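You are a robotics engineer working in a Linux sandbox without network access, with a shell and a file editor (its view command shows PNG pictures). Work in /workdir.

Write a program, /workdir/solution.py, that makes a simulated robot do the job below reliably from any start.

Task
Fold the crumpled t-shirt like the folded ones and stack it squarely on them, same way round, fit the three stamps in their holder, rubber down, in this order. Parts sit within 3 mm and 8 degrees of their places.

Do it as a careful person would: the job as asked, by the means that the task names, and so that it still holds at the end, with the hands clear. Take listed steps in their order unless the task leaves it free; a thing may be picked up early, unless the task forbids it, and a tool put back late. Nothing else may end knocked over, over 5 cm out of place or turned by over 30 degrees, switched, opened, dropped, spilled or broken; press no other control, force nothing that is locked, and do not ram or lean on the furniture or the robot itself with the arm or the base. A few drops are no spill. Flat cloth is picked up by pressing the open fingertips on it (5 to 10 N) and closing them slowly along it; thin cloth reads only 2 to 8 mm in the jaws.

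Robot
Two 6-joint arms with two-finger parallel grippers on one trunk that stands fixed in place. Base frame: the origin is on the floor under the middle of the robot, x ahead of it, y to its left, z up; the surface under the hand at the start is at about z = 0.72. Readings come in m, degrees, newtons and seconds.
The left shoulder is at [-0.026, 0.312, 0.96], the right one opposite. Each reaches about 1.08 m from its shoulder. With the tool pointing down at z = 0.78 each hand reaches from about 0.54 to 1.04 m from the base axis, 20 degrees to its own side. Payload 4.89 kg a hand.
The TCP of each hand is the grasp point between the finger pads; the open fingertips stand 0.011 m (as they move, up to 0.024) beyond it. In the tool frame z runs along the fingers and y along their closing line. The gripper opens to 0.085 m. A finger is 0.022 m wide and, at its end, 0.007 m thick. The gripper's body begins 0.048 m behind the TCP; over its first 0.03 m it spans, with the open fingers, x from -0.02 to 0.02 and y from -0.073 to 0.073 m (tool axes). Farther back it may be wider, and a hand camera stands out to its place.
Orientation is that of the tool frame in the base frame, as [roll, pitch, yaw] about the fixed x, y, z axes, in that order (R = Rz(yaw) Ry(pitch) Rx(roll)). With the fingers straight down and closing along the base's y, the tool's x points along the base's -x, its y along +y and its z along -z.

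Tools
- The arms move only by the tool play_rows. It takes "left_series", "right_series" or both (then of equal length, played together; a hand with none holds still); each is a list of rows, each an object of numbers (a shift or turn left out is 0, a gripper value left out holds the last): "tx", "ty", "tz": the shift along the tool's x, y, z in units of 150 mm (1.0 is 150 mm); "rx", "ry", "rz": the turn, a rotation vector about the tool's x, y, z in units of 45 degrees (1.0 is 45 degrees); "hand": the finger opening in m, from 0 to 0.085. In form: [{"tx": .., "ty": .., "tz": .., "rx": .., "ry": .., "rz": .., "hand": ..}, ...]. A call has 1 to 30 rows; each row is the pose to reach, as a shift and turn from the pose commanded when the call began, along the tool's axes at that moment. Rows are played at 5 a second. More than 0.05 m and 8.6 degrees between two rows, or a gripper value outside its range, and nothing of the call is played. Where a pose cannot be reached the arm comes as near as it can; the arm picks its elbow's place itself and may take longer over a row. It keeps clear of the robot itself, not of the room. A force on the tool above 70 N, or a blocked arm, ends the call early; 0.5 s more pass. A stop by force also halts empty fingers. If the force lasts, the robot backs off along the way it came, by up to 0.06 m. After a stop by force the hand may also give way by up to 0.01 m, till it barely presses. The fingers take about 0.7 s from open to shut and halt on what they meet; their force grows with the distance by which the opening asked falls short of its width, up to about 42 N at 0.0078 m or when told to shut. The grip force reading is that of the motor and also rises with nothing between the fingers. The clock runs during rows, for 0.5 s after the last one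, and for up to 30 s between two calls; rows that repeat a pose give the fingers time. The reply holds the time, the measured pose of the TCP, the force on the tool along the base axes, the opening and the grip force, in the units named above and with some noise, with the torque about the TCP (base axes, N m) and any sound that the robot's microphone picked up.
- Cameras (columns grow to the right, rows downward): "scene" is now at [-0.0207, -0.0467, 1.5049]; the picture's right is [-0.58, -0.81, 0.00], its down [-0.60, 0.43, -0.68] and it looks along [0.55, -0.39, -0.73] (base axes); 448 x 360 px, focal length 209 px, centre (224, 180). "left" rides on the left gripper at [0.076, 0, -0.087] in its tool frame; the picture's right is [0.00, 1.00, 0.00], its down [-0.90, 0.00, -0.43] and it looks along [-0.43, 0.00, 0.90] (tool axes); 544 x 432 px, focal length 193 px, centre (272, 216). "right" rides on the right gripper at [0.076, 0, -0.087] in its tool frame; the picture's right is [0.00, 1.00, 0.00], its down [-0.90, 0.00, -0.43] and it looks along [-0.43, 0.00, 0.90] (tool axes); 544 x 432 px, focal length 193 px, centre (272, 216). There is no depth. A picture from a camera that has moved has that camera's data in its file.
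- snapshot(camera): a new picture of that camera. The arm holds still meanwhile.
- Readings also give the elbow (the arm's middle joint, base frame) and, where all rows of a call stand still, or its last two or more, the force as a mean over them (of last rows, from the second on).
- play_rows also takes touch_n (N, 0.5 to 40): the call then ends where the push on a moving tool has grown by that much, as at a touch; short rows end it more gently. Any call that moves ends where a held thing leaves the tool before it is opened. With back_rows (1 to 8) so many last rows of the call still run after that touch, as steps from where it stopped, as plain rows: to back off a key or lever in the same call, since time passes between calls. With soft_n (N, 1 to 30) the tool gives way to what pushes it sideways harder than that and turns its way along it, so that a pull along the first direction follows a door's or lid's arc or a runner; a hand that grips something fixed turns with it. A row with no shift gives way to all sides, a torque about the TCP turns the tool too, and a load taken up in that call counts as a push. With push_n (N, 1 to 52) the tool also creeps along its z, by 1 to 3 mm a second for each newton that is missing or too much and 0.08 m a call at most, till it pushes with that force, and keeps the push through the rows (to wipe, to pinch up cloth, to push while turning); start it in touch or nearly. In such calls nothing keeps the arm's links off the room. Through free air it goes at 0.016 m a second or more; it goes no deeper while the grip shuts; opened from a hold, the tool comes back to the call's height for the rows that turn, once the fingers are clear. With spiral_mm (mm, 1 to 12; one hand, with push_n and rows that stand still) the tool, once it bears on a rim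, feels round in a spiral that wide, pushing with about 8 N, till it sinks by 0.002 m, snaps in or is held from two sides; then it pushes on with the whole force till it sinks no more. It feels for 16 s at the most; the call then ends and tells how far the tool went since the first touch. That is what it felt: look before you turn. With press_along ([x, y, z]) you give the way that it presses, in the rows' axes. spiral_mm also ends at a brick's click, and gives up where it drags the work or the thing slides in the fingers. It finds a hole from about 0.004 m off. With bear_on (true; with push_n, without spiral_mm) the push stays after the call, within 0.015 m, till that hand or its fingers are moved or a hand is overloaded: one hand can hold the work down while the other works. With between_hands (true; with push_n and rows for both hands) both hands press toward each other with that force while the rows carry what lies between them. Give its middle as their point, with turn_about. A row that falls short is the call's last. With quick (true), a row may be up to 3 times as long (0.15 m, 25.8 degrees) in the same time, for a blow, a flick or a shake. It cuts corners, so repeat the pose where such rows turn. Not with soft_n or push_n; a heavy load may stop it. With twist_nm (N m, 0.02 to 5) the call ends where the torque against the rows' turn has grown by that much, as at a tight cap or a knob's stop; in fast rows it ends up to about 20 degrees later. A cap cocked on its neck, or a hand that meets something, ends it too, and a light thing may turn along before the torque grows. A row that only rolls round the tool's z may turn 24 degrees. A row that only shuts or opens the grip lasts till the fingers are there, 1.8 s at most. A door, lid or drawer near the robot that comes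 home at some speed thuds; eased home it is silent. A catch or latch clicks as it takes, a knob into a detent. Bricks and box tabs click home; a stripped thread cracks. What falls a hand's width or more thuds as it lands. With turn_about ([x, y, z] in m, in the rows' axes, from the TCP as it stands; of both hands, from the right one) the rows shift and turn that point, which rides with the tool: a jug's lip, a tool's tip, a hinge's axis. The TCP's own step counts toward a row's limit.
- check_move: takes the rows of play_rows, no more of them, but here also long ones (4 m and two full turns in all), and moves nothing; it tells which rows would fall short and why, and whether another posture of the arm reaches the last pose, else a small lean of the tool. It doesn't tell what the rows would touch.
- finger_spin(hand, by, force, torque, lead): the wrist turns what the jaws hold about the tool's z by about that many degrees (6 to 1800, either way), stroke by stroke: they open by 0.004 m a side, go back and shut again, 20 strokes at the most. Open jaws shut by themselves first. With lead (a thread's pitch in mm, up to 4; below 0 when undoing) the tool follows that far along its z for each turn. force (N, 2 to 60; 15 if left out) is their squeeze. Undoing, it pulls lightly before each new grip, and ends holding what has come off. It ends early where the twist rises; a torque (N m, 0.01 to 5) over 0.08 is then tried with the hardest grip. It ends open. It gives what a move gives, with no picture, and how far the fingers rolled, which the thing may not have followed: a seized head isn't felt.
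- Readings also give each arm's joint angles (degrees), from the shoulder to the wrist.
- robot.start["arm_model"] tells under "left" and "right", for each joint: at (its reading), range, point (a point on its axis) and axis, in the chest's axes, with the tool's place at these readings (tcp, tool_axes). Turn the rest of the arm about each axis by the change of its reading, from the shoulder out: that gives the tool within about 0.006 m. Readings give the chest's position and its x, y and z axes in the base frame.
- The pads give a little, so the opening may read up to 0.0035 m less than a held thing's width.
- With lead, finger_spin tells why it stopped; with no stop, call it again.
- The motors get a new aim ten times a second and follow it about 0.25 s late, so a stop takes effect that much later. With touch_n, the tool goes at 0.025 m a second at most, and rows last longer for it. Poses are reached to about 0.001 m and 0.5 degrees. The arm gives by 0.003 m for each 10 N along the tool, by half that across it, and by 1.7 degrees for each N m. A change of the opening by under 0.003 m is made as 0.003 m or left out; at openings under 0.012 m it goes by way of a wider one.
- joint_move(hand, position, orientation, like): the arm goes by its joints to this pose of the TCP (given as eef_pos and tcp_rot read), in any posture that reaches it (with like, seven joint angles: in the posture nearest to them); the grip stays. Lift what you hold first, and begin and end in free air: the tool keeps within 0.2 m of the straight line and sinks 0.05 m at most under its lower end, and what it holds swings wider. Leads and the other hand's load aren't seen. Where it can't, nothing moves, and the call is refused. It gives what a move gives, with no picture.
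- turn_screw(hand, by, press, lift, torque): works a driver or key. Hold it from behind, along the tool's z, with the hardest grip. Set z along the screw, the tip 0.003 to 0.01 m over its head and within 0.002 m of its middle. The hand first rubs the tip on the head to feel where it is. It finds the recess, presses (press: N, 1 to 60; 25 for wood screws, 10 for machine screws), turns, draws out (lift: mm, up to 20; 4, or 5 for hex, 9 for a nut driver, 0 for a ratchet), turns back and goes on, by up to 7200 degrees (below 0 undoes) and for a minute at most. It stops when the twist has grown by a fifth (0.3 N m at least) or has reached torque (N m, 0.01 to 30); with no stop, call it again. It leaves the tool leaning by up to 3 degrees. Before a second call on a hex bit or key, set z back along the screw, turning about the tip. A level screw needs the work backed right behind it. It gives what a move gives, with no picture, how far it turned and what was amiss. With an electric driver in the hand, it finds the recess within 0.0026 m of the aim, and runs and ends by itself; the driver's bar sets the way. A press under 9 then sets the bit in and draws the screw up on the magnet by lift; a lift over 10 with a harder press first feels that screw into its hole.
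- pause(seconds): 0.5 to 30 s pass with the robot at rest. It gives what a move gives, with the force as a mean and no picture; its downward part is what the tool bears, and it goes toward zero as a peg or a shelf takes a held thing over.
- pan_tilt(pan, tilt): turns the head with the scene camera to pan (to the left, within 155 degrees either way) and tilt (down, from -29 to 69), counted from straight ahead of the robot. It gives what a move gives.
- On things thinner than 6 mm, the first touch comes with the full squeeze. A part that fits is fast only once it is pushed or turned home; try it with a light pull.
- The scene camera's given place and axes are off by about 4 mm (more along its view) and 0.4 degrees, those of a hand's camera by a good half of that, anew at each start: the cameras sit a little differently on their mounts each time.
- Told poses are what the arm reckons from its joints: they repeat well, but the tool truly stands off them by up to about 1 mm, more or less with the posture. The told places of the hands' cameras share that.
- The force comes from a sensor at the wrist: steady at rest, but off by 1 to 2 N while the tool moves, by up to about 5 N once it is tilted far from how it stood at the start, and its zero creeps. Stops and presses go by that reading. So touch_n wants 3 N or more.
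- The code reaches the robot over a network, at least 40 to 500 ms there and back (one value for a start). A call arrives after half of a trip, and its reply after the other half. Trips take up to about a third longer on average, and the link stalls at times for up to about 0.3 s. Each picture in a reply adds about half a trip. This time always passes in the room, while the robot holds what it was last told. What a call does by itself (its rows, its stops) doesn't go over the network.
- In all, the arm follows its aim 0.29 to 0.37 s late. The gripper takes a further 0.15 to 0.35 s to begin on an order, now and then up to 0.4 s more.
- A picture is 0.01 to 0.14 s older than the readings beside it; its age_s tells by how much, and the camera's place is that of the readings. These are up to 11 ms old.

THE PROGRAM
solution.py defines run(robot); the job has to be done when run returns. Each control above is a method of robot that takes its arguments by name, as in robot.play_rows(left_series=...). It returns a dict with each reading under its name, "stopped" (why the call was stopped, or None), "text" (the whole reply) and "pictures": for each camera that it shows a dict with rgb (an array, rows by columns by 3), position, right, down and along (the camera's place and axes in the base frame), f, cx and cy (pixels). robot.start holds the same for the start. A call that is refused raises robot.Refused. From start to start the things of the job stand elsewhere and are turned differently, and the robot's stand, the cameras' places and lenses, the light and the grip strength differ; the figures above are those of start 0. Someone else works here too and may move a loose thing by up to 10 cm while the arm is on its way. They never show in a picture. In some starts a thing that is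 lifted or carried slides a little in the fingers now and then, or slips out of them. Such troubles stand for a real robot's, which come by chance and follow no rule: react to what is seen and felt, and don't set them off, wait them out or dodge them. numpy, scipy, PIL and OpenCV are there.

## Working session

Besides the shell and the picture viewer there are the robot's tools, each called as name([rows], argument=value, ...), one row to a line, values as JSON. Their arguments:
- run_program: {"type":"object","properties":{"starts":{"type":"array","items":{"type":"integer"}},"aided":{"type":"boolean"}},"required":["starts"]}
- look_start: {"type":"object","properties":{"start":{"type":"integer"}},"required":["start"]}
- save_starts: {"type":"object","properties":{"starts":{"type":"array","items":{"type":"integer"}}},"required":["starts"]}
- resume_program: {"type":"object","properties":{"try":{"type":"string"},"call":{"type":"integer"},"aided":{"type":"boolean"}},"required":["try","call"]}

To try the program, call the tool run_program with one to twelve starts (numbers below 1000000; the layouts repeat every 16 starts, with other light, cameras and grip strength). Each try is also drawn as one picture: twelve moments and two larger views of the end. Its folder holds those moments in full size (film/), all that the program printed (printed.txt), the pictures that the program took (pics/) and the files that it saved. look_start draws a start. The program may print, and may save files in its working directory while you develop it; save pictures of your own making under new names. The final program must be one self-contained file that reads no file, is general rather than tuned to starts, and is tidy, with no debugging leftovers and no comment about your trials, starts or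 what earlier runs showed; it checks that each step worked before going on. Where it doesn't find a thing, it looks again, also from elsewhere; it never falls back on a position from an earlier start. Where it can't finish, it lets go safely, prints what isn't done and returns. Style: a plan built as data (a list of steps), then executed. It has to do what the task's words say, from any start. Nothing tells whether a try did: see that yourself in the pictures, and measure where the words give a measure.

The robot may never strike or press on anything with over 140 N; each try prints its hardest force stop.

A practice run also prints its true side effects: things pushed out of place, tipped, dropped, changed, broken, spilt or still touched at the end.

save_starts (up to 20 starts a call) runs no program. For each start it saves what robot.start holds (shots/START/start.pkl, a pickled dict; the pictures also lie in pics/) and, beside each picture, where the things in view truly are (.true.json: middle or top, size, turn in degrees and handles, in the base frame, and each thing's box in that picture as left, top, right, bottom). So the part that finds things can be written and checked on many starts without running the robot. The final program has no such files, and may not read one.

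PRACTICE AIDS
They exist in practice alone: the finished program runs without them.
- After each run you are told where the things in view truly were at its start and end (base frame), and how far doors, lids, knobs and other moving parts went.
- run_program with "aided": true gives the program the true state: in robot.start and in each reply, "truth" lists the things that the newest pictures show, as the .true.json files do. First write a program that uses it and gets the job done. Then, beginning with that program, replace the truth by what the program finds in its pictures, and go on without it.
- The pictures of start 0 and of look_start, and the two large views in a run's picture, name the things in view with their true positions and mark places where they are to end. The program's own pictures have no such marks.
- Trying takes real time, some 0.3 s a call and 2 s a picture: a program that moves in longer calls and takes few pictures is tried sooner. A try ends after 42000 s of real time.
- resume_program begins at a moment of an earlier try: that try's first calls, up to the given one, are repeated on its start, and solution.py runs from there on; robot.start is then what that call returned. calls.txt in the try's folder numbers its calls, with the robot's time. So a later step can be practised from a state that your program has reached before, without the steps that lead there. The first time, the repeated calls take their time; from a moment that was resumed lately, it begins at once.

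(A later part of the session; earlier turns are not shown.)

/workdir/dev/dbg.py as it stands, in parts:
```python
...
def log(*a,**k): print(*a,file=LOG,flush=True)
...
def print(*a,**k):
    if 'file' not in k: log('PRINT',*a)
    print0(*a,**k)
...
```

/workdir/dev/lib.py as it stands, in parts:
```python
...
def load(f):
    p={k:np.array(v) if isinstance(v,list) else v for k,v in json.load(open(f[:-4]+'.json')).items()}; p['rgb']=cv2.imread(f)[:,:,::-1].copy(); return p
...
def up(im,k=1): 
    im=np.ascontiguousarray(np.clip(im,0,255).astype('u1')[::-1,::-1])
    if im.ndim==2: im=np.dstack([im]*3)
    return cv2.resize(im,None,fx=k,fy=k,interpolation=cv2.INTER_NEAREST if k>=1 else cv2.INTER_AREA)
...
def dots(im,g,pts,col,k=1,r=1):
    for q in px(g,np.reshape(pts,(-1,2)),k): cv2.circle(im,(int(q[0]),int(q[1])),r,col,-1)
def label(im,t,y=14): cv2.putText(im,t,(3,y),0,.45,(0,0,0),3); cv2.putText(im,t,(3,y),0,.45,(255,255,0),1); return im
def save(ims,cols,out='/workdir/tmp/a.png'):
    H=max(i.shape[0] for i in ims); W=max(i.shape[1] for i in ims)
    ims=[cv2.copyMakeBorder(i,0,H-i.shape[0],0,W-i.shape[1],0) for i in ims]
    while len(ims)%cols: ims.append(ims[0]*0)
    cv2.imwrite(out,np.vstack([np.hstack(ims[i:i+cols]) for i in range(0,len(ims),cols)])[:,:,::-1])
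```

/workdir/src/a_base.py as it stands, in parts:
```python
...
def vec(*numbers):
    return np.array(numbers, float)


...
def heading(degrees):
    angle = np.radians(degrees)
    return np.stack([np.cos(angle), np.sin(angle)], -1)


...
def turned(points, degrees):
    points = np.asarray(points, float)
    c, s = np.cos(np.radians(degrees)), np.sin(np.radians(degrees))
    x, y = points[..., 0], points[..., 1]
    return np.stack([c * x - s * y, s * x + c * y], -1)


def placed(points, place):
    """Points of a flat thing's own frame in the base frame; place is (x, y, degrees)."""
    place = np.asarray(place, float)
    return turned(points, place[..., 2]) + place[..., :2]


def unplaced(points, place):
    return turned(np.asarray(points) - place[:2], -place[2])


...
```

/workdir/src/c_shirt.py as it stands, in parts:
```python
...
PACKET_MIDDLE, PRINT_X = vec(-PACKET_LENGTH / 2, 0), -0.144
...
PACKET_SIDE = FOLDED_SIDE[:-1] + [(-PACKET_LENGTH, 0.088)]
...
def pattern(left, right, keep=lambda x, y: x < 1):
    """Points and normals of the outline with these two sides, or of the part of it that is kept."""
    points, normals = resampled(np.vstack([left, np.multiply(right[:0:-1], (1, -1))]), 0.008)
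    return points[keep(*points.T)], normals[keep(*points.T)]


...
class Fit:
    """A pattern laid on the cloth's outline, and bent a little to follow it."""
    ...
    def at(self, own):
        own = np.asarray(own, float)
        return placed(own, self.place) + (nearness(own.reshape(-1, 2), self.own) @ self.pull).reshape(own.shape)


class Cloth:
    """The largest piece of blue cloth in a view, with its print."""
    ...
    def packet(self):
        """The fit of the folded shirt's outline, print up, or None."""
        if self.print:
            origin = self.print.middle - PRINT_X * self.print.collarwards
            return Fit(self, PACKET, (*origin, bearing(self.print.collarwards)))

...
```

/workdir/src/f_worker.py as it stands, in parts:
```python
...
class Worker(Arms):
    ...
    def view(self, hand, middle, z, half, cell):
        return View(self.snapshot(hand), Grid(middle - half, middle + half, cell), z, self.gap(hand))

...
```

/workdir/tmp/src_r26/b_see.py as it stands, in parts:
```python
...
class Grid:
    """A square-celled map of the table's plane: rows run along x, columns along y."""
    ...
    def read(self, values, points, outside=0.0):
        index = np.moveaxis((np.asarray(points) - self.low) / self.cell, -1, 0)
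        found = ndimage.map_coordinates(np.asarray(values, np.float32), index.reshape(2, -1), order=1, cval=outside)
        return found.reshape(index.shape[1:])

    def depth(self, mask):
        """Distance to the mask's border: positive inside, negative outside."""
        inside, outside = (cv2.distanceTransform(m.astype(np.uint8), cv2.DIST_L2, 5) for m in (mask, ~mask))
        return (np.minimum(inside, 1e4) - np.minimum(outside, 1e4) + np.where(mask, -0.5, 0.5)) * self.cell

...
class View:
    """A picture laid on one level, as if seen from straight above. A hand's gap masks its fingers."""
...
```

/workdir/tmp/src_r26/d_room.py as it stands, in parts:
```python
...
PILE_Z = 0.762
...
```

```bash
cd /workdir; cat src/j_stamps.py src/k_plan.py dev/e20.py dev/dbg.py dev/see.py dev/build.sh dev/mockall.sh
```

```text
# ---------------------------------------------------------------- steps: fitting the stamps

TIP_HEIGHT = 0.016
FINGER_PLAY = 0.014


def room_for_grip(work, views, stamp, place, yaw, width):
    """The margin of the open fingers to what stands round the stamp, and of the gripper's body to the pile."""
    grid = views[0].grid
    standing = sum(view.blue() | view.wooden() & ~view.orange() for view in views) == len(views)
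    own = abs(unplaced(grid.points, place)) < np.ptp(stamp.shape[0], axis=0) / 2 + 0.004
    fingers = [(x, side * (width + FINGER_PLAY + y) / 2) for x in (-0.011, 0, 0.011) for y in (0, 0.022) for side in (1, -1)]
    free = -grid.read(grid.depth(grid.opened(standing & ~own.all(-1), 0.003)), placed(fingers, (*place[:2], yaw)), -1)
    body = placed([(x, y) for x in (-0.08, 0.02) for y in (-0.07, 0, 0.07)], (*place[:2], yaw))
    return 2 * min(free.min(), 0.02) - 0.01 * np.sum(from_pile(work, body) < 0.01)


def lowest_path(work, stamp, start, end):
    """A waypoint, and the height at which the stamp then passes the holder, the other stamps and the pile."""
    vias = (start + end) / 2 + Grid((-0.2, -0.2), (0.21, 0.21), 0.025).points.reshape(-1, 2)
    paths = np.vstack([np.linspace(start, vias, 12), np.linspace(vias, end, 12)])

    def too_near(distances, wanted):
        return distances.min(0) < min(wanted, distances[0, 0] - 0.002, distances[-1, 0] - 0.002)

    heights = np.full(len(vias), RIM_Z + 0.013)
    for name in {rest.name for rest in STAMPS} - {stamp.name}:
        spots = work.stamps_near.get(name)
        heights[np.any([too_near(norm(paths - spot), 0.072) for spot in spots], 0) if spots else ...] = PILE_Z + 0.005
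    heights[too_near(from_pile(work, paths), 0.06)] = PILE_Z + 0.07
    astray = too_near(work.room.tall_distance_at(paths), 0.15)
    best = np.argmin(heights + astray + 0.05 * (norm(vias - start) + norm(vias - end)))
    return vias[best], heights[best]


def stamp_way(work, stamp, place, views, spot, floor):
    """The best way from a grip on the stamp down to a spot on this floor, where it stands square with the holder."""
    on_holder = (abs(unplaced(place[:2], work.holder)) < HOLDER_SIZE / 2).all()
    via, height = lowest_path(work, stamp, place[:2], spot)
    path = [place[:2], place[:2], via, spot, spot, spot]
    tips = TIP_HEIGHT + vec(RIM_Z if on_holder else TABLE_Z, *[height + 0.005 * on_holder] * 3, floor + 0.017, floor)
    tracks, merits = [], []
    for angle, width in stamp.widths.items():
        merit = room_for_grip(work, views, stamp, place, place[2] + angle, width)
        for turn in wrap(work.holder[2] - place[2] + np.arange(0, 360, stamp.symmetry)):
            yaws = place[2] + angle + turn * vec(0, 0, 0.5, 1, 1, 1)
            tracks.append([pose(path, tips + fingertip(width) - fingertip(0), yaws)])
            merits.append(merit)
    way = best_way(work.room, tracks, vec(*merits), may_lean=False)
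    if way.margin < ENOUGH - 0.02:
        raise Setback(f"the {stamp.name} stamp is out of reach")
    return way


def grip_stamp(work, stamp, place, way):
    (hand, poses), = way.poses.items()
    width = stamp.widths[min(stamp.widths, key=lambda angle: abs(wrap(poses[0, 3] - place[2] - angle, 180)))]
    work.travel({hand: raised(poses[0], 0.045)}, {hand: width + FINGER_PLAY})
    mark_near(work.view(hand, place[:2], TABLE_Z + STAMP_HEIGHT, 0.04, 0.001), stamp, place[:2], 0.009)
    work.move(Leg({hand: raised(poses[0], 0.022)}, 0.1))
    if cut_short(work.play(Leg({hand: poses[0]}, 0.03), touch_n=7)):
        raise Setback("a finger met something beside the stamp")
    work.way = way
    work.move(grip_leg([hand], width - 0.01))
    if abs(work.gap(hand) + 0.001 - width) > 0.004:
        raise Setback(f"the fingers do not hold the {stamp.name} stamp squarely")


def set_down(work, way, in_pocket):
    """Sets the stamp down, and feels round for the pocket if it seems to rest on a rim."""
    (hand, poses), = way.poses.items()
    work.carry(*legs_of(way.poses, 0.1, 0, 1), *legs_of(way.poses, GENTLE, 1, 3), *legs_of(way.poses, 0.1, 3, 4))
    work.play(Leg({hand: raised(poses[-1], -0.006)}, 0.015), touch_n=5)
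    if in_pocket and work.pose(hand)[2] > poses[-1, 2] + 0.003:
        work.play(Leg({hand: work.aim(hand)}), push_n=12, spiral_mm=7)
    if not work.holds(hand):
        raise Setback("the stamp slipped out of the fingers")
    work.release(FINGER_PLAY)


def pressed_home(work, stamp, hand):
    """Presses on the stamp in its pocket with shut fingers, and tells whether its top is as low as it should be."""
    seated = pose(placed(stamp.pocket, work.holder), POCKET_Z + STAMP_HEIGHT + fingertip(0), work.pose(hand)[3])
    work.move(Leg({hand: raised(seated, 0.04)}, GENTLE), grip_leg([hand], 0.0), Leg({hand: raised(seated, 0.012)}, 0.1))
    work.play(Leg({hand: raised(seated, -0.008)}, 0.015), touch_n=8)
    height = work.pose(hand)[2] - seated[2]
    work.move(Leg({hand: raised(seated, 0.05)}, GENTLE))
    return abs(height) < 0.0025


def move_stamp(work, stamp, spot, floor):
    """Takes the stamp to the spot, and tells which hand did."""
    place, views = find_stamp(work, stamp)
    way = stamp_way(work, stamp, place, views, spot, floor)
    grip_stamp(work, stamp, place, way)
    set_down(work, way, floor == POCKET_Z)
    work.room.note([place[:2]], [spot])
    work.stamps_near[stamp.name] = [spot]
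    return next(iter(way.poses))


def fit_stamp(work, stamp):
    hand = move_stamp(work, stamp, placed(stamp.pocket, work.holder), POCKET_Z)
    if not pressed_home(work, stamp, hand):
        raise Setback(f"the {stamp.name} stamp does not sit in its pocket")


def make_room(work):
    """Where the table is tight for folding the shirt, sets aside the stamps that stand in the way."""
    room, grid = work.room, work.room.grid
    if work.flat_places[1][0] > 0.003:
        return
    find_holder(work)
    spots = [find_stamp(work, stamp)[0][:2] for stamp in STAMPS]
    room.note(taken=spots)
    places, _ = places_to_fold(room, work.pile)
    room.note(put=spots)
    needed = grid.depth(joined([grid.inside(placed(FOLDING_ROOM, place)) for place in places[:5]], grid))
    for stamp, spot in zip(STAMPS, spots):
        if grid.read(needed, spot) > -0.045:
            free = np.min([room.clear_depth - 0.06, room.tall_distance - 0.16, -needed - 0.1,
                           0.2 - abs(reach_to(grid.points) - 0.58)], 0)
            merits = np.minimum(free, 0) - 0.02 * norm(grid.points - work.holder[:2])
            move_stamp(work, stamp, grid.points.reshape(-1, 2)[merits.argmax()], TABLE_Z)
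    work.flat_places = places_to_fold(room, work.pile)


# ---------------------------------------------------------------- the plan

Step = namedtuple("Step", "name action arguments needs attempts", defaults=((), None, 4))

PLAN = [
    Step("survey the tables", survey, attempts=3),
    Step("make room to fold", make_room, needs="survey the tables", attempts=2),
    Step("spread the shirt out on its face", spread_shirt, needs="survey the tables", attempts=8),
    Step("fold in one side", fold_side, (1,), "spread the shirt out on its face"),
    Step("fold in the other side", fold_side, (-1,), "fold in one side"),
    Step("fold the hem end over", fold_across, needs="fold in the other side"),
    Step("stack the shirt on the pile", stack_shirt, needs="fold the hem end over"),
    Step("square it up", square_up, needs="stack the shirt on the pile", attempts=2),
    Step("pat it smooth", pat_down, needs="stack the shirt on the pile", attempts=2),
    Step("check the stack", check_stack, needs="stack the shirt on the pile"),
    Step("measure the holder", find_holder, needs="survey the tables", attempts=3),
    *(Step(f"fit the {stamp.name} stamp", fit_stamp, (stamp,), "measure the holder", 6) for stamp in STAMPS),
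    Step("take the hands clear", Worker.travel, ({},), attempts=2),
]
REDO_FROM, REDOS = 2, 3


def run(robot):
    """Works through the plan; a step that fails is tried again, and a spoilt shirt is folded anew."""
    work, done, failures, redos, index = Worker(robot), {None}, Counter(), 0, 0
    while index < len(PLAN):
        step = PLAN[index]
        if step.needs not in done or failures[step.name] >= step.attempts:
            index += 1
            continue
        try:
            work.setbacks = failures[step.name]
            step.action(work, *step.arguments)
            done.add(step.name)
            index += 1
        except Setback as setback:
            print(f"{step.name}: {setback}")
            failures[step.name] += 1
            work.let_go()
            if isinstance(setback, Spoilt) and redos < REDOS:
                done -= {later.name for later in PLAN[REDO_FROM:]}
                failures, redos, index = Counter(), redos + 1, REDO_FROM
    missing = [step.name for step in PLAN if step.name not in done]
    print("Not done: " + "; ".join(missing) if missing else "All steps are done.")

CAP=120; REDOS=1
def laid(work): seen(work,'laid',work.pile,PILE_Z)
def patted(work): seen(work,'pats',work.pile,PILE_Z); peek(work)
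def again(work):
    log('AGAIN'); global CAP; CAP=min(CAP,(time.time()-T0)/60+32); spread_shirt(work)
names=[s.name for s in PLAN]
PLAN.insert(names.index('check the stack'),Step('see2',patted,needs='stack the shirt on the pile',attempts=1))
PLAN.insert(names.index('square it up'),Step('see1',laid,needs='stack the shirt on the pile',attempts=1))
PLAN.append(Step('again',again,needs='check the stack',attempts=3))

# ---- dev harness
import time, json, traceback, inspect
LOG=open('log.txt','w'); T0=time.time(); CAP=100
np.set_printoptions(precision=3,suppress=True,linewidth=200)
def log(*a,**k): print(*a,file=LOG,flush=True)
HEAPS={0:(.462,-.886),1:(.362,-.058),2:(.385,-.039),3:(.429,-.774),4:(.363,-.822),5:(.376,-.895),6:(.852,-.318),7:(.39,-.868),8:(.392,-.117),9:(.364,-.062),10:(.344,-.027),11:(.424,-.176),12:(.462,-.009),13:(.355,-.019),14:(.41,-.075),15:(.326,-.047)}
SKIP={'play_rows','f','call','snapshot','view','play','move','travel','run','run0','<module>','<listcomp>','<genexpr>','<lambda>','where','w'}
def where(n=2):
    f=inspect.currentframe().f_back; out=[]
    while f and len(out)<n and f.f_code.co_name not in('run0','run'):
        if f.f_code.co_name not in SKIP: out.append(f.f_code.co_name)
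        f=f.f_back
    return '-'.join(out[::-1])
class Spy:
    def __init__(s,robot):
        s.r=robot; s.start=robot.start; s.Refused=robot.Refused; s.n=0; s.true={}; s.note(s.start); s.last=s.start
    def note(s,r):
        for t in r.get('truth',[]):
            if t['name']=='folded blue t-shirt' and t['centre'][2]<.74: continue
            s.true[t['name']]=t
    def layout(s):
        c=s.true['blue t-shirt']['centre'][:2]; return min(HEAPS,key=lambda k:norm(vec(*HEAPS[k])-c))
    def __getattr__(s,name):
        def f(**k):
            t=time.time()
            if t-T0>CAP*60: raise RuntimeError('time cap')
            try: r=getattr(s.r,name)(**k)
            except s.Refused as e: log('REFUSED',name,e); raise
            s.n+=1; s.note(r)
            if 'left_eef_pos' in r: s.last=r
            if name=='check_move': return r
            if name=='snapshot':
                sh=s.true.get('blue t-shirt'); tag=where()
                log(s.n,'snap',k['camera'],tag,*([sh.get('lies_open'),sh.get('top_z')] if sh else []))
                p=dict(r['pictures'][k['camera']]); fn='s%03d_%s_%s'%(s.n,k['camera'],tag)
                cv2.imwrite(fn+'.png',p.pop('rgb')[:,:,::-1]); p={a:np.array(b).tolist() for a,b in p.items()}
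                if sh and 'own_corners' in sh: p['own']=sh['own_corners']+[sh['neck']]
                p['gap']=s.last.get(k['camera']+'_finger_gap',0); p['joints']=[s.last[h+'_eef_pos']+s.last[h+'_tcp_rot'] for h in HANDS]; json.dump(s.true,open('true%03d.json'%s.n,'w'))
                json.dump(p,open(fn+'.json','w')); return r
            log(s.n,where(1),*['%s=%s'%(a.replace('_series','')[:5],b if 'series' not in a else len(b)) for a,b in k.items() if a!='quick'],'real %.0f'%(time.time()-t),'t',r.get('t'),(r.get('stopped') or '').replace('stopped in row','STOP').replace('the force on the tool changed by as much as was asked','touch').split('; the commanded')[0][:110],
              *['%s %s F%s g%s/%s'%(h[0],r.get(h+'_eef_pos'),r.get(h+'_contact_force'),r.get(h+'_finger_gap'),r.get(h+'_grasp_force')) for h in HANDS if h+'_series' in k])
            extra=[l for l in r['text'].split('\n') if l and not l.startswith(('t:','left_','right_','chest','head','left joints','right joints','stopped in'))]
            if extra: log('     ',extra)
            return r
        return f
Worker_check=Worker.check_cloth_unmoved
def traced(fn,show):
    def w(*a,**k):
        t=time.process_time(); r=fn(*a,**k); log('  #',where(1),fn.__name__,show(r,*a),'cpu %.1f'%(time.process_time()-t)); return r
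    return w
def why(room,poses):
    P={**PARKED,**poses}; T={'apart':arms_apart(P['left'],P['right'])}
    for h,p in poses.items():
        st=posture(h,p).stretch; m=arm_margin(room,h,p)
        T.update({h[0]+'far':STRETCH_LIMIT+.01-st,h[0]+'near':st-STRETCH_LEAST,h[0]+'roll':.002*(ROLL_LIMIT-abs(roll(h,p))),h[0]+'self':clear_of_itself(arm_links(h,p)),h[0]+'tall':np.where(m<arm_margin(None,h,p),m,1.)})
    return ','.join('%s@%.1f:%.0f'%(k,T[k].argmin()/BETWEEN,T[k].min()*1000) for k in sorted(T,key=lambda k:T[k].min())[:2])
best_way=traced(best_way,lambda r,room,*a:'%.3f %s %s'%(r.margin,why(room,r.poses),{h:(p[0,:4].round(2).tolist(),p[-1].round(2).tolist()) for h,p in r.poses.items()}))
Cloth.find=traced(Cloth.find,lambda r,c,sh,*a:'%s %.2f %s area %.2f print %s'%([k for k,v in globals().items() if v is sh],r.share,r.place,c.area/SHIRT_AREA,bool(c.print)))
Cloth.packet=traced(Cloth.packet,lambda r,c:r and '%.2f %s area %.4f'%(r.share,r.place,c.area))
agreed_place=traced(agreed_place,lambda r,p,s:'%s from %s'%(r.round(4).tolist(),np.round(p,4).tolist()))
stacking_way=traced(stacking_way,lambda r,w,*a:'%.3f %s %s'%(r.margin,why(w.room,r.poses),{h:p[::4].round(2).tolist() for h,p in r.poses.items()}))
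places_to_fold=traced(places_to_fold,lambda r,*a:'%s %s'%(r[0][0],r[1][[0,-1]]))
folding_margins=traced(folding_margins,lambda r,*a:'%.3f'%r.max())
lowest_path=traced(lowest_path,lambda r,w,s,a,b:'%s %s %s %.3f %s'%(a,r[0],b,r[1],w.stamps_near))
run0=run; print0=print
def print(*a,**k):
    if 'file' not in k: log('PRINT',*a)
    print0(*a,**k)
def setup(spy): pass
def run(robot):
    global SPY
    SPY=Spy(robot)
    try: setup(SPY); run0(SPY)
    except Exception: log(traceback.format_exc()); print0('CRASH')

def seen(work,tag,target,z1):
    c=Cloth(work.look(placed(PACKET_MIDDLE,target),0.3,z1+.02,0.19,0.0015)); sh=SPY.true['blue t-shirt']; f=c.packet() or Fit(c,DOUBLED,target)
    o=unplaced(c.outline,target); log('SEEN',SPY.n,tag,target.round(4).tolist(),z1,'x %.3f %.3f y %.3f %.3f'%(o[:,0].min(),o[:,0].max(),o[:,1].min(),o[:,1].max()),'thick %.0f'%((sh['top_z']-z1)*1000),'share %.2f'%(f.share if f else 0),'fit',unplaced(f.place[:2],target),round(wrap(f.place[2]-target[2]),1),SPY.true['folded blue t-shirt']['centre'],SPY.true['folded blue t-shirt']['yaw'])
    log('   corners',unplaced(np.array(sh['corners'])[:,:2],target).round(3).tolist(),'neck',unplaced(sh['neck'][:2],target),round(sh['neck'][2]-z1,3),'print',c.print and (unplaced(c.print.middle,target),round(wrap(bearing(c.print.collarwards)-target[2]))))
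    return c,f
def peek(work):
    ch=[]
    for hand,side,lean in itertools.product(HANDS,(1,-1),(55,45)):
        p=tracks_at([[pose((-.11,-.14*side),.875,90*side,(0,lean*side))]],work.pile)[0,0,0]; p[3]-=360*np.round(roll(hand,p)/360)
        ch.append((min(both_margin(work.room,{hand:p}),.03)+.00001*lean,hand,p))
    m,hand,p=max(ch,key=lambda c:c[0])
    if m>0: work.travel({hand:p},{hand:OPEN}); work.snapshot(hand)
def restore(s):
    import pickle
    st=pickle.load(open(f'/workdir/tmp/state{s}.pkl','rb')); room=object.__new__(globals().get('Room0',Room)); room.__dict__=st['room']|{'grid':ROOM_GRID}
    return room,st
def resumed(robot,S):
    work=Worker(robot); work.room,st=restore(S); work.balances=st['balances']; work.pile=st['pile']; home=st['home']
    work.shirt_angle=home[2]; work.shirt_near=placed(vec(-.2,0),home); return work
#!/bin/sh
cd /workdir; cat src/*.py "$@" > solution.py; python -c "import ast;ast.parse(open('solution.py').read())"; wc -l solution.py
cd /workdir; printf '%s\n' ${@:-0 1 3 4 5 6 8 9 10 11 13 14} | xargs -P2 -I{} sh -c 'timeout 560 python dev/mock.py {} > tmp/mock{}.out 2>&1'
for L in ${@:-0 1 3 4 5 6 8 9 10 11 13 14}; do echo "== $L $(grep best_way tmp/mock$L/log.txt | head -16| awk '{printf "%s:%s ",substr($2,1,5),$4*1000}') $(grep -c WARN tmp/mock$L/log.txt)W $(grep -o ' t [0-9.]*' tmp/mock$L/log.txt | tail -1)"; grep -E 'PRINT|Error' tmp/mock$L/log.txt | grep -v 'All steps' | uniq | head -3 | cut -c1-150; done
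```

```bash
cd /workdir; cat dev/hem.py dev/res.py dev/lib.py tmp/ed.py dev/flat.py; ls runs | tail -30; cat tmp/lay9.py
```

```text
exec(open('/workdir/dev/lib.py').read())
import re
for d in sum((sorted(glob.glob('/workdir/runs/%03d_start%s'%(int(r.split(':')[0]),r.split(':')[1] if ':' in r else '*'))) for r in sys.argv[1:]),[]):
    if not os.path.exists(d+'/log.txt'): continue
    for l in open(d+'/log.txt'):
        if l.startswith('SEEN'):
            n=int(l.split()[1]); pl=vec(*eval(re.search(r'\[.*?\]',l)[0])); f=glob.glob(d+'/s%03d_*png'%n)[0]; p=load(f); o=p['own']
            q=np.column_stack([unplaced(o[:,:2],pl),o[:,2]-.762])*1000
            print(d[-11:],l.split()[2],' '.join('%s(%4.0f %4.0f %3.0f)'%(k,*r) for k,r in zip('h0 h1 s2 s3 n'.split(),q)),l.split(']')[1].split('share')[0][6:])
# res.py run...: top view + peeks of resume experiments
exec(open('/workdir/dev/lib.py').read())
import re
class G2:
    def __init__(s,pl,h,c): g=Grid((-.107-h,-h),(-.107+h,h),c); s.own=g; s.points=placed(g.points,pl); s.cell=c
ims=[]; N=int(os.environ.get('N',4))
for run,d in [(r,d) for r in sys.argv[1:] for d in sorted(glob.glob("/workdir/runs/%03d_start%s"%(int(r.split(":")[0]),r.split(":")[1] if ":" in r else "*")))]:
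    row=[]; run=d.split("start")[1]
    S={int(l.split()[1]):l for l in open(d+'/log.txt').read().split('\n') if l.startswith('SEEN')}
    for f in sorted(glob.glob(d+'/s*_seen*png')+glob.glob(d+'/s*peek*png')):
        p=load(f); n=int(os.path.basename(f)[1:4])
        if 'peek' in f:
            if os.environ.get('OB')=='0': continue
            u,v=project(p,p['own'][:,:2].mean(0),p['own'][:,2].mean()+.03); w=110 if 'scene' in f else 330; im=cv2.resize(cv2.getRectSubPix(p['rgb'],(w,w),(float(u),float(v))),(320,320),interpolation=cv2.INTER_CUBIC); t=''
        elif n in S:
            l=S[n]; pl=vec(*eval(re.search(r'\[.*?\]',l)[0])); z=float(l.split(']')[1].split()[0]); t=l.split()[2]+' '+l.split('thick')[1].split('fit')[0].replace('share ','')
            g=G2(pl,.16,.001); im=up(View(p,g,z+.02).rgb); dots(im,g.own,rectangle(.229,.189)[0][::3]+(-.109,0),(255,0,0),1,0)
            for q,col in zip(p.get('own',[]),((255,0,0),(255,128,0),(0,255,0),(0,255,255),(255,0,255))): dots(im,g.own,unplaced(q[:2],pl),col,1,2)
        else: continue
        row.append(label(np.ascontiguousarray(im[:320,:320]),'%s:%s %s'%(run,n,t)))
    while len(row)%N and not os.environ.get('PACK'): row.append(row[0]*0)
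    ims+=row
save(ims,N)
import glob,json,sys,pickle,os,time
for f in sorted(glob.glob('/workdir/src/*.py')): exec(compile(open(f).read(),f,'exec'))
np.set_printoptions(precision=4,suppress=True,linewidth=200)
def load(f):
    p={k:np.array(v) if isinstance(v,list) else v for k,v in json.load(open(f[:-4]+'.json')).items()}; p['rgb']=cv2.imread(f)[:,:,::-1].copy(); return p
def shot(run,s,pat): return sorted(glob.glob(f'/workdir/runs/{run:03d}_start{s}/s*{pat}*png'))
def truth(f): return json.load(open(os.path.dirname(f)+'/true'+os.path.basename(f)[1:4]+'.json'))
def up(im,k=1): 
    im=np.ascontiguousarray(np.clip(im,0,255).astype('u1')[::-1,::-1])
    if im.ndim==2: im=np.dstack([im]*3)
    return cv2.resize(im,None,fx=k,fy=k,interpolation=cv2.INTER_NEAREST if k>=1 else cv2.INTER_AREA)
def px(g,p,k=1):
    n=np.array(g.points.shape[:2]); i=(n-.5-(np.asarray(p)-g.low)/g.cell)*k
    return np.round(i[...,::-1]).astype(int)
def dots(im,g,pts,col,k=1,r=1):
    for q in px(g,np.reshape(pts,(-1,2)),k): cv2.circle(im,(int(q[0]),int(q[1])),r,col,-1)
def label(im,t,y=14): cv2.putText(im,t,(3,y),0,.45,(0,0,0),3); cv2.putText(im,t,(3,y),0,.45,(255,255,0),1); return im
def save(ims,cols,out='/workdir/tmp/a.png'):
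    H=max(i.shape[0] for i in ims); W=max(i.shape[1] for i in ims)
    ims=[cv2.copyMakeBorder(i,0,H-i.shape[0],0,W-i.shape[1],0) for i in ims]
    while len(ims)%cols: ims.append(ims[0]*0)
    cv2.imwrite(out,np.vstack([np.hstack(ims[i:i+cols]) for i in range(0,len(ims),cols)])[:,:,::-1])
def sub(f,a,b):
    f='/workdir/'+f; s=open(f).read(); assert s.count(a)==1,(f,a,s.count(a)); open(f,'w').write(s.replace(a,b))
# flat.py run:start...: the looks in which the shirt lay on its face, in its own frame
exec(open('/workdir/dev/lib.py').read())
import re
class G2:
    def __init__(s,pl,lo,hi,c): g=Grid(lo,hi,c); s.own=g; s.points=placed(g.points,pl); s.cell=c
ims=[]
for d in sorted(sum((glob.glob('/workdir/runs/%03d_start%s'%(int(r.split(':')[0]),r.split(':')[1] if ':' in r else '*')) for r in sys.argv[1:]),[])):
    if not os.path.exists(d+'/log.txt'): continue
    lg=open(d+'/log.txt').read().split('\n')
    for f in sorted(glob.glob(d+'/s*find_shirt*png')):
        n=int(os.path.basename(f)[1:4]); i=next(k for k,l in enumerate(lg) if l.startswith('%d snap'%n)); blk=[]
        for l in lg[i+1:]:
            if l[:1].isdigit(): break
            blk.append(l)
        m=[l for l in blk if 'back_of find' in l]
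        if not m or not any('spread_shirt folding' in l for l in blk): continue
        if not os.environ.get('ALL') and not any('shirt_as' in l for l in blk): continue
        pl=vec(*map(float,re.search(r'\] \S+ \[([^\]]*)\]',m[0])[1].split())); p=load(f); c0=placed(vec(-.2,0),pl)
        v=View(p,Grid(c0-.32,c0+.32,.002),.728,.085); c=Cloth(v); fit=Fit(c,BODY,pl); o=unplaced(c.outline,fit.place)
        L=[o[abs(o[:,1]-y)<.02,0] for y in (-.1,-.05,.05,.1)]; hem=[x.min() for x in L]; top=o[abs(o[:,1])<.07,0].max()
        own=unplaced(p['own'][:,:2],fit.place)
        print(d[-11:],n,'len',(top-np.array(hem)).round(3),'bend %.3f'%fit.bend(),'cre %.3f %.3f'%(c.creased(fit.place,vec(-.39,-.1),vec(-.06,.1)),c.creased(fit.place,vec(np.max(hem)+.018,-.115),vec(np.max(hem)+.06,.115))),'true hem',(top-own[:2,0]).round(3),'smooth',is_smooth(c,fit))
        g=G2(fit.place,(-.47,-.25),(.03,.25),.002); im=up(View(p,g,.728).rgb); dots(im,g.own,FLAT[0][::2],(255,255,0),1,0); dots(im,g.own,own,(255,0,0),1,2)
        ims.append(label(im,d[-10:]+':%d'%n))
save(ims,int(os.environ.get('N',8)))
020_start54
020_start57
020_start62
021_start38
021_start46
021_start51
021_start55
021_start56
021_start63
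022_start64
022_start65
022_start67
022_start70
022_start73
022_start78
023_start65
024_start65
025_start65
026_start82
026_start84
026_start86
026_start88
026_start89
026_start90
027_start102
027_start105
027_start87
027_start92
027_start93
027_start95
import sys; A=sys.argv[1:]; sys.argv=sys.argv[:1]
exec(open('/workdir/dev/rm2.py').read())
exec(open('/workdir/dev/dbg.py').read().split('def why')[1].join(['def why','']).split('best_way=traced')[0])
import pickle
s=int(A[0]); R,V,P=room_run(27,s,True)
lg=open(f'/workdir/runs/027_start{s}/log.txt').read()
m=[l for l in lg.split('AGAIN')[0].split('\n') if "packet_on_table find ['DOUBLED']" in l][-1]; pl=vec(*map(float,re.search(r'\] \S+ \[([^\]]*)\]',m)[1].split()))
print(P,pl)
def way(drag,aside,cy,lx=-.192):
    starts=[pinch_pose(end_edge(DOUBLED[0],y,-1),vec(1,0)) for y in (cy,-cy)]
    lift=tracks_at([[st,pose(st[:2]+(.1,0),PILE_Z+HANGING_LENGTH+.04,st[3])] for st in starts],pl)
    tr=[lay_track(vec(lx,y+aside),90,vec(-1,0),HANGING_LENGTH,20,.022,drag,PILE_Z) for y in (-cy,cy)]
    poses=leaning_poses(R,chained(lift,tracks_at(tr,P)))
    poses,_=eased(R,{h:with_twist_allowed_for(p,P) for h,p in poses.items()},5)
    print(drag,aside,cy,'%.4f'%margin_along(R,poses),why(R,poses),poses['right'][8::4,3:].round().tolist(),poses['left'][8::4,4:].round().tolist(),flush=True)
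for a in eval(A[1]): way(*a)
```

```bash
cd /workdir; cat > tmp/collar.py <<'EOF'
exec(open('/workdir/dev/lib.py').read())
import re
COLLAR = pattern(PACKET_SIDE, PACKET_SIDE, lambda x, y: (x > -0.03) & (abs(y) < 0.07))
ims=[]
class G2:
    def __init__(s,pl,lo,hi,c): g=Grid(lo,hi,c); s.own=g; s.points=placed(g.points,pl); s.cell=c
for d in sorted(sum((glob.glob('/workdir/runs/%03d_start*'%r) for r in (23,24,25,26,27)),[])):
    if not os.path.exists(d+'/log.txt'): continue
    S=[l for l in open(d+'/log.txt') if l.startswith('SEEN')]
    if not S: continue
    pl=vec(*eval(re.search(r'\[.*?\]',S[0])[0]))
    for f in sorted(glob.glob(d+'/s*seen*png')+glob.glob(d+'/s*stacked*png')):
        p=load(f); m=placed(PACKET_MIDDLE,pl)
        try: c=Cloth(View(p,Grid(m-.3,m+.3,.0015),PILE_Z+.02,.085))
        except Setback: continue
        fit=c.packet()
        if not fit: continue
        neck=unplaced(p['own'][4,:2],pl)
        loc=Fit(c,COLLAR,fit.place)
        print(d[-11:],os.path.basename(f)[:22],'true',(neck*1000).round(),'packet',(unplaced(fit.place[:2],pl)*1000).round(),'bent',(unplaced(fit.at(vec(0,0)),pl)*1000).round(),'local',(unplaced(loc.place[:2],pl)*1000).round(),'%.2f'%loc.share,'print',(unplaced(c.print.middle,pl)*1000).round())
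        g=G2(pl,(-.09,-.12),(.05,.12),.001); im=up(View(p,g,PILE_Z+.02).rgb); dots(im,g.own,neck,(255,0,0),1,2); dots(im,g.own,unplaced(placed(COLLAR[0],loc.place),pl),(255,255,0),1,1)
        ims.append(label(im,d[-10:]+os.path.basename(f)[:4]))
save(ims,6)
EOF
python tmp/collar.py
```

```text
023_start65 s012_left_seen-look.pn true [ 8. -2.] packet [ 7. -3.] bent [ 7. -4.] local [ 7. -3.] 0.87 print [-109.   -3.]
025_start65 s030_left_seen-look.pn true [-7. -6.] packet [ 1. -2.] bent [-1. -5.] local [-0. -6.] 0.99 print [-119.   -6.]
026_start82 s121_left_seen-look.pn true [ 4. 14.] packet [ 2. 16.] bent [ 2. 17.] local [ 2. 17.] 0.99 print [-117.   -3.]
026_start82 s131_left_seen-look.pn true [3. 2.] packet [ 3. 10.] bent [3. 8.] local [3. 5.] 1.00 print [-116.  -12.]
026_start82 s137_left_seen-look.pn true [2. 3.] packet [ 3. 10.] bent [2. 7.] local [3. 6.] 1.00 print [-117.  -13.]
026_start82 s146_left_seen-look.pn true [3. 3.] packet [ 3. 10.] bent [3. 7.] local [4. 7.] 1.00 print [-117.  -12.]
026_start84 s095_left_seen-look.pn true [-14.   5.] packet [-11.   2.] bent [-11.   6.] local [-11.   3.] 0.98 print [-144.   -1.]
026_start84 s105_left_seen-look.pn true [-11.  12.] packet [-10.   6.] bent [-9.  8.] local [-8.  8.] 0.98 print [-143.   -0.]
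026_start84 s111_left_seen-look.pn true [-11.  11.] packet [-10.   6.] bent [-9.  9.] local [-9.  9.] 0.97 print [-143.   -1.]
026_start84 s120_left_seen-look.pn true [-11.  11.] packet [-10.   6.] bent [-9.  7.] local [-8.  8.] 0.96 print [-143.   -1.]
026_start86 s139_left_seen-look.pn true [ 1. 19.] packet [-1. 21.] bent [ 5. 21.] local [ 5. 21.] 1.00 print [-128.    4.]
026_start86 s149_left_seen-look.pn true [-3.  2.] packet [-2.  3.] bent [2. 2.] local [3. 4.] 1.00 print [-130.   -6.]
026_start86 s155_left_seen-look.pn true [-3.  2.] packet [-2.  2.] bent [2. 3.] local [3. 4.] 1.00 print [-131.   -6.]
026_start86 s164_left_seen-look.pn true [-3.  3.] packet [-2.  3.] bent [2. 4.] local [3. 2.] 1.00 print [-131.   -6.]
026_start88 s083_left_seen-look.pn true [-6. 20.] packet [-5. 16.] bent [-8. 18.] local [-7. 19.] 1.00 print [-129.    3.]
026_start88 s093_left_seen-look.pn true [-6. 10.] packet [-7. 10.] bent [-8.  9.] local [-8. 10.] 1.00 print [-129.   -4.]
026_start88 s099_left_seen-look.pn true [-6. 10.] packet [-7. 10.] bent [-8. 12.] local [-8. 10.] 1.00 print [-131.   -5.]
026_start88 s108_left_seen-look.pn true [-6. 10.] packet [-7. 10.] bent [-8.  9.] local [-8.  9.] 1.00 print [-131.   -5.]
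026_start90 s121_left_seen-look.pn true [-21.  11.] packet [-5. 10.] bent [-10.   7.] local [-10.   3.] 0.96 print [-130.   -3.]
026_start90 s129_left_seen-look.pn true [-14.   5.] packet [-6.  9.] bent [-11.   1.] local [-10.   1.] 1.00 print [-130.   -8.]
026_start90 s135_left_seen-look.pn true [-13.   5.] packet [-6.  6.] bent [-10.   0.] local [-10.   0.] 1.00 print [-131.  -12.]
026_start90 s144_left_seen-look.pn true [-13.   6.] packet [-8.  7.] bent [-10.   1.] local [-10.  -0.] 1.00 print [-131.  -13.]
27_start102 s202_left_seen-look.pn true [-16.  22.] packet [-12.  12.] bent [-10.   9.] local [-10.   5.] 1.00 print [-145.    6.]
27_start102 s204_left_stack_seen-l true [-16.  22.] packet [-12.  11.] bent [-10.   8.] local [-10.   5.] 1.00 print [-145.    6.]
27_start102 s213_left_seen-look.pn true [-13.  24.] packet [-13.  13.] bent [-10.   9.] local [-10.   5.] 1.00 print [-146.    6.]
27_start102 s217_left_stack_seen-l true [-13.  24.] packet [-12.  14.] bent [-9.  8.] local [-9.  7.] 0.99 print [-146.    6.]
27_start102 s298_left_stack_seen-l true [-13.  24.] packet [-12.  14.] bent [-9.  7.] local [-9.  6.] 1.00 print [-146.    6.]
27_start105 s170_left_seen-look.pn true [-30.  -9.] packet [-7. 19.] bent [-12.   6.] local [-12.   2.] 1.00 print [-124.   -4.]
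27_start105 s172_left_stack_seen-l true [-30.  -9.] packet [-6. 20.] bent [-11.   6.] local [-10.   2.] 0.99 print [-124.   -4.]
27_start105 s180_left_stack_seen-l true [-26. -20.] packet [-8. 23.] bent [-12.  13.] local [-10.   6.] 0.99 print [-118.  -13.]
27_start105 s195_left_seen-look.pn true [-26. -35.] packet [-9.  6.] bent [-11.   3.] local [-11.   0.] 1.00 print [-120.  -26.]
27_start105 s197_left_stack_seen-l true [-26. -35.] packet [-8.  5.] bent [-10.   3.] local [-10.  -0.] 1.00 print [-120.  -26.]
27_start105 s211_left_stack_seen-l true [-26. -35.] packet [-8.  6.] bent [-10.   3.] local [-10.  -0.] 1.00 print [-120.  -26.]
027_start87 s083_left_seen-look.pn true [-18. -10.] packet [-9.  1.] bent [-15.  -1.] local [-14.  -1.] 0.97 print [-139.  -16.]
027_start87 s085_left_stack_seen-l true [-18. -10.] packet [-9.  1.] bent [-14.  -0.] local [-14.   1.] 0.96 print [-139.  -16.]
027_start87 s094_left_seen-look.pn true [-16. -10.] packet [-9.  1.] bent [-15.  -1.] local [-14.   1.] 0.98 print [-139.  -17.]
027_start87 s098_left_stack_seen-l true [-16. -10.] packet [-9.  0.] bent [-14.  -0.] local [-14.   1.] 0.95 print [-139.  -17.]
027_start87 s175_left_stack_seen-l true [-16. -10.] packet [-9.  1.] bent [-14.  -1.] local [-14.  -0.] 0.98 print [-139.  -16.]
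027_start92 s095_left_seen-look.pn true [  6. -24.] packet [ 1. -7.] bent [  3. -13.] local [  2. -18.] 0.99 print [-126.  -19.]
027_start92 s097_left_stack_seen-l true [  6. -24.] packet [ 1. -8.] bent [  3. -15.] local [  2. -20.] 1.00 print [-126.  -20.]
027_start92 s106_left_seen-look.pn true [  7. -25.] packet [  1. -10.] bent [  3. -18.] local [  2. -22.] 0.98 print [-127.  -22.]
027_start92 s110_left_stack_seen-l true [  7. -25.] packet [ 1. -9.] bent [  4. -13.] local [  3. -21.] 1.00 print [-127.  -21.]
027_start92 s182_left_stack_seen-l true [  7. -25.] packet [ 1. -9.] bent [  4. -14.] local [  3. -21.] 0.95 print [-127.  -22.]
027_start93 s143_left_seen-look.pn true [-28.  -2.] packet [-6.  6.] bent [-12.   2.] local [-12.   2.] 0.98 print [-128.   -5.]
027_start93 s145_left_stack_seen-l true [-28.  -2.] packet [-5.  5.] bent [-11.   0.] local [-10.  -0.] 0.99 print [-128.   -6.]
027_start93 s154_left_seen-look.pn true [-27.  -2.] packet [-9.  4.] bent [-12.   0.] local [-11.  -0.] 1.00 print [-129.  -12.]
027_start93 s156_left_stack_seen-l true [-27.  -2.] packet [-8.  3.] bent [-11.   0.] local [-11.   1.] 1.00 print [-129.  -12.]
027_start93 s229_left_stack_seen-l true [-27.  -2.] packet [-8.  4.] bent [-11.   0.] local [-11.  -1.] 1.00 print [-129.  -12.]
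027_start95 s121_left_seen-look.pn true [-12.   6.] packet [-8.  3.] bent [-11.   3.] local [-10.   3.] 1.00 print [-136.    2.]
027_start95 s123_left_stack_seen-l true [-12.   6.] packet [-8.  2.] bent [-10.   2.] local [-10.   2.] 1.00 print [-136.    1.]
027_start95 s132_left_seen-look.pn true [-11.   6.] packet [-9.  3.] bent [-11.   4.] local [-10.   4.] 1.00 print [-136.    1.]
027_start95 s136_left_stack_seen-l true [-11.   6.] packet [-8.  2.] bent [-10.   3.] local [-9.  2.] 1.00 print [-136.    1.]
027_start95 s209_left_stack_seen-l true [-11.   6.] packet [-9.  3.] bent [-10.   2.] local [-9.  2.] 1.00 print [-136.    1.]
```

View /workdir/tmp/a.png

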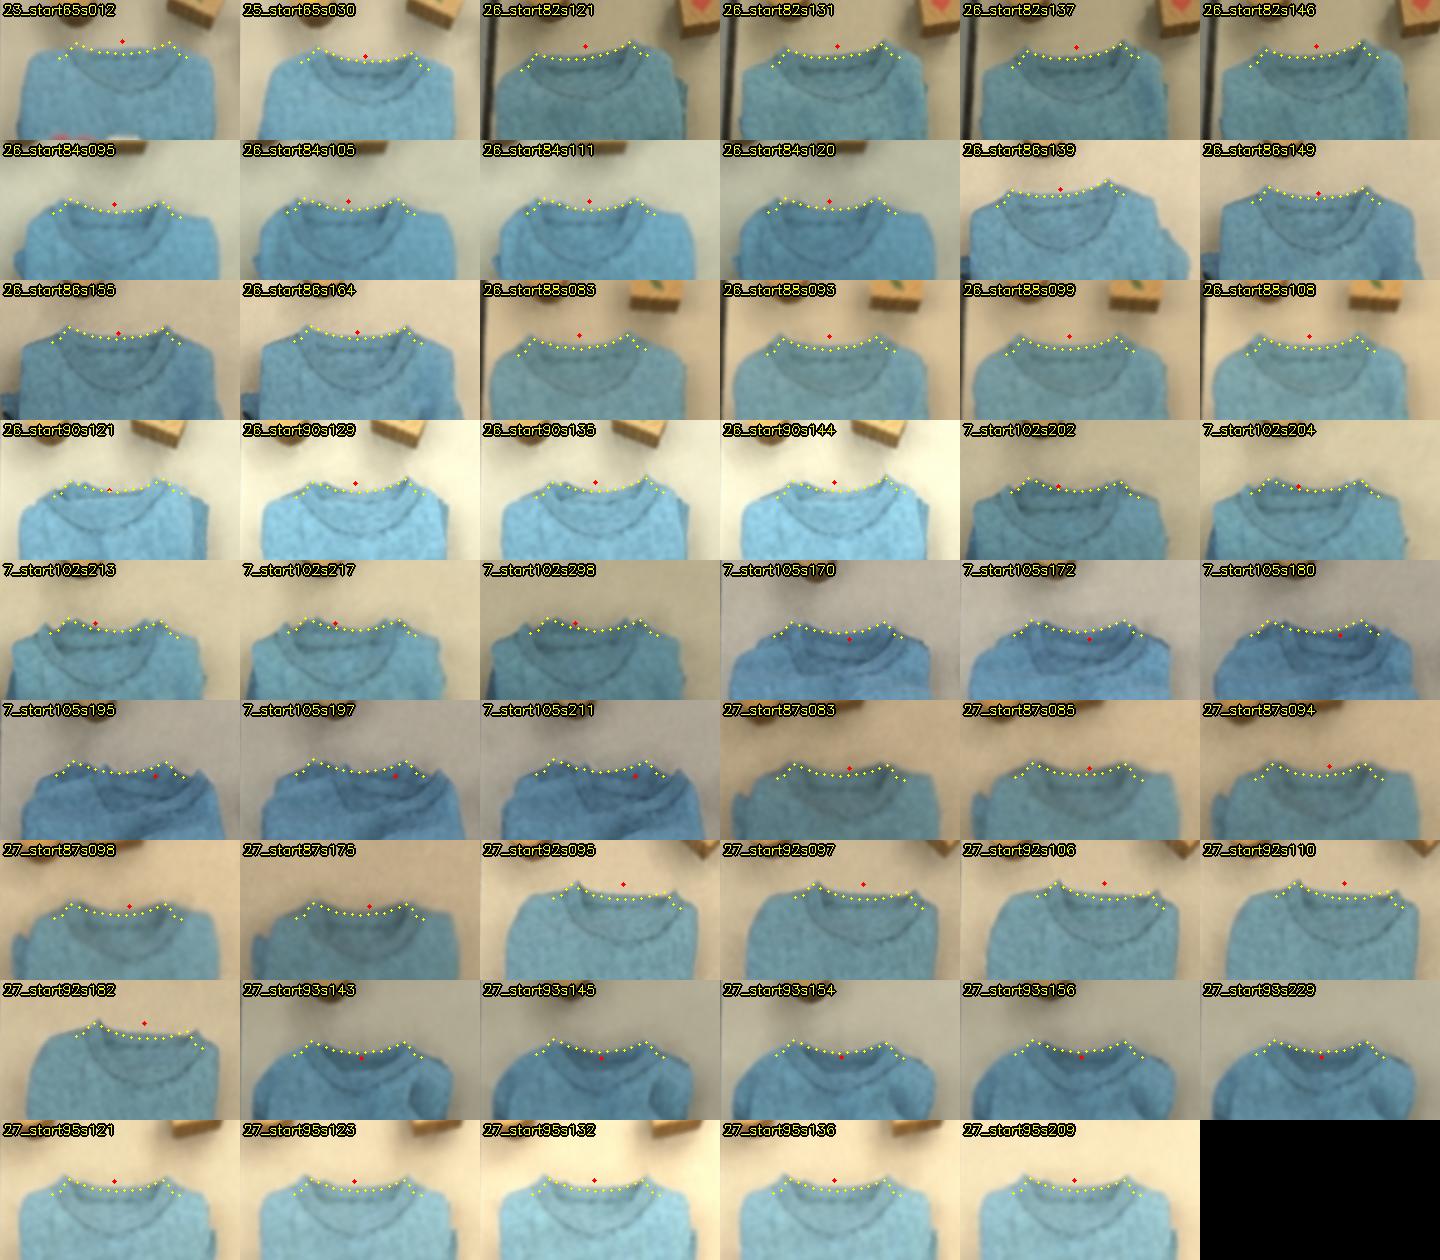

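```bash
cd /workdir; cat > tmp/collar2.py <<'EOF'
exec(open('/workdir/dev/lib.py').read())
import re
A,B,X0=eval(os.environ.get('P','.046,.056,-.008'))
SEAM = heading(np.arange(105, 256, 6)) * (A, B) + (X0, 0)
def collar(self, near):
    fine, coarse = (cv2.GaussianBlur(self.view.light, (0, 0), size / self.grid.cell) for size in (0.001, 0.003))
    lines = np.clip(coarse - fine, -0.015, 0.015) * (self.grid.depth(self.mask) > 0.004)
    shifts = Grid((-0.036, -0.046), (0.021, 0.047), 0.002).points.reshape(-1, 1, 2)
    best=[]
    for turn in (-10,-5,0,5,10):
        s=self.grid.read(lines, placed(turned(SEAM,turn) + shifts, near)).mean(-1); best.append((s.max(),turn,shifts[s.argmax(),0]))
    return max(best,key=lambda b:b[0])
ims=[];E=[]
class G2:
    def __init__(s,pl,lo,hi,c): g=Grid(lo,hi,c); s.own=g; s.points=placed(g.points,pl); s.cell=c
for d in sorted(sum((glob.glob('/workdir/runs/%03d_start*'%r) for r in (23,24,25,26,27)),[])):
    if not os.path.exists(d+'/log.txt'): continue
    S=[l for l in open(d+'/log.txt') if l.startswith('SEEN')]
    if not S: continue
    pl=vec(*eval(re.search(r'\[.*?\]',S[0])[0]))
    for f in sorted(glob.glob(d+'/s*seen*png')+glob.glob(d+'/s*stacked*png')):
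        p=load(f); m=placed(PACKET_MIDDLE,pl)
        try: c=Cloth(View(p,Grid(m-.3,m+.3,.0015),PILE_Z+.02,.085))
        except Setback: continue
        fit=c.packet()
        if not fit: continue
        neck=unplaced(p['own'][4,:2],pl)
        s,turn,sh=collar(c,pl); E.append(sh-neck)
        if os.environ.get('V'): print(d[-11:],os.path.basename(f)[:4],'true',(neck*1000).round(),'seam',(sh*1000).round(),turn,'%.4f'%s)
        g=G2(pl,(-.09,-.12),(.05,.12),.001); im=up(View(p,g,PILE_Z+.02).rgb); dots(im,g.own,neck,(255,0,0),1,2); dots(im,g.own,turned(SEAM,turn)+sh,(255,255,0),1,0)
        ims.append(label(im,d[-10:]+os.path.basename(f)[:4]))
E=np.array(E)*1000; print(np.median(E,0),np.percentile(abs(E-np.median(E,0)),(50,80,95,100),axis=0).round(1).T)
save(ims,6)
EOF
V=1 python tmp/collar2.py
```

```text
023_start65 s012 true [ 8. -2.] seam [14. -8.] -5 0.0118
025_start65 s030 true [-7. -6.] seam [  2. -10.] -5 0.0135
026_start82 s121 true [ 4. 14.] seam [ 6. 16.] 10 0.0122
026_start82 s131 true [3. 2.] seam [4. 2.] 5 0.0139
026_start82 s137 true [2. 3.] seam [2. 2.] 5 0.0133
026_start82 s146 true [3. 3.] seam [4. 2.] 10 0.0134
026_start84 s095 true [-14.   5.] seam [-18.   6.] -10 0.0093
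026_start84 s105 true [-11.  12.] seam [-18.  14.] 10 0.0111
026_start84 s111 true [-11.  11.] seam [-18.  14.] 10 0.0099
026_start84 s120 true [-11.  11.] seam [-18.  14.] 10 0.0099
026_start86 s139 true [ 1. 19.] seam [-4. 20.] -10 0.0101
026_start86 s149 true [-3.  2.] seam [-6.  2.] -10 0.0118
026_start86 s155 true [-3.  2.] seam [-6.  2.] -10 0.0114
026_start86 s164 true [-3.  3.] seam [-6.  2.] -10 0.0118
026_start88 s083 true [-6. 20.] seam [-10.  16.] 0 0.0115
026_start88 s093 true [-6. 10.] seam [-10.   6.] 0 0.0107
026_start88 s099 true [-6. 10.] seam [-10.   6.] -5 0.0100
026_start88 s108 true [-6. 10.] seam [-10.   6.] 0 0.0110
026_start90 s121 true [-21.  11.] seam [-8. 18.] 0 0.0117
026_start90 s129 true [-14.   5.] seam [-12.  -2.] 5 0.0126
026_start90 s135 true [-13.   5.] seam [-12.   0.] 10 0.0132
026_start90 s144 true [-13.   6.] seam [-10.   0.] 10 0.0130
27_start102 s202 true [-16.  22.] seam [-20.  18.] 5 0.0118
27_start102 s204 true [-16.  22.] seam [-20.  18.] 10 0.0122
27_start102 s213 true [-13.  24.] seam [-20.  20.] 5 0.0109
27_start102 s217 true [-13.  24.] seam [-20.  20.] 5 0.0114
27_start102 s298 true [-13.  24.] seam [-20.  20.] 5 0.0106
27_start105 s170 true [-30.  -9.] seam [ 2. -4.] -10 0.0093
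27_start105 s172 true [-30.  -9.] seam [-14. -10.] 5 0.0084
27_start105 s180 true [-26. -20.] seam [-16. -16.] 0 0.0094
27_start105 s195 true [-26. -35.] seam [  6. -30.] -10 0.0070
27_start105 s197 true [-26. -35.] seam [-12. -34.] 10 0.0068
27_start105 s211 true [-26. -35.] seam [  8. -36.] 10 0.0072
027_start87 s083 true [-18. -10.] seam [-14.  -8.] 0 0.0101
027_start87 s085 true [-18. -10.] seam [-14.  -8.] 0 0.0108
027_start87 s094 true [-16. -10.] seam [-14.  -8.] 0 0.0109
027_start87 s098 true [-16. -10.] seam [-14.  -6.] 0 0.0113
027_start87 s175 true [-16. -10.] seam [-14.  -6.] 0 0.0104
027_start92 s095 true [  6. -24.] seam [  0. -26.] 0 0.0123
027_start92 s097 true [  6. -24.] seam [  0. -26.] 0 0.0127
027_start92 s106 true [  7. -25.] seam [  0. -26.] 0 0.0135
027_start92 s110 true [  7. -25.] seam [  0. -26.] -5 0.0132
027_start92 s182 true [  7. -25.] seam [  0. -26.] -10 0.0131
027_start93 s143 true [-28.  -2.] seam [18. -4.] 10 0.0076
027_start93 s145 true [-28.  -2.] seam [-6. -2.] 10 0.0071
027_start93 s154 true [-27.  -2.] seam [-6. -4.] 10 0.0088
027_start93 s156 true [-27.  -2.] seam [-6. -4.] -5 0.0097
027_start93 s229 true [-27.  -2.] seam [-6. -4.] 10 0.0096
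027_start95 s121 true [-12.   6.] seam [-10.   4.] 0 0.0126
027_start95 s123 true [-12.   6.] seam [-10.   2.] 5 0.0130
027_start95 s132 true [-11.   6.] seam [-10.   4.] 0 0.0123
027_start95 s136 true [-11.   6.] seam [-10.   2.] 5 0.0124
027_start95 s209 true [-11.   6.] seam [-10.   4.] -5 0.0123
[ 0.7108 -1.4645] [[ 4.8 10.8 31.1 45.4]
 [ 2.4  4.1  6.   8.5]]
```

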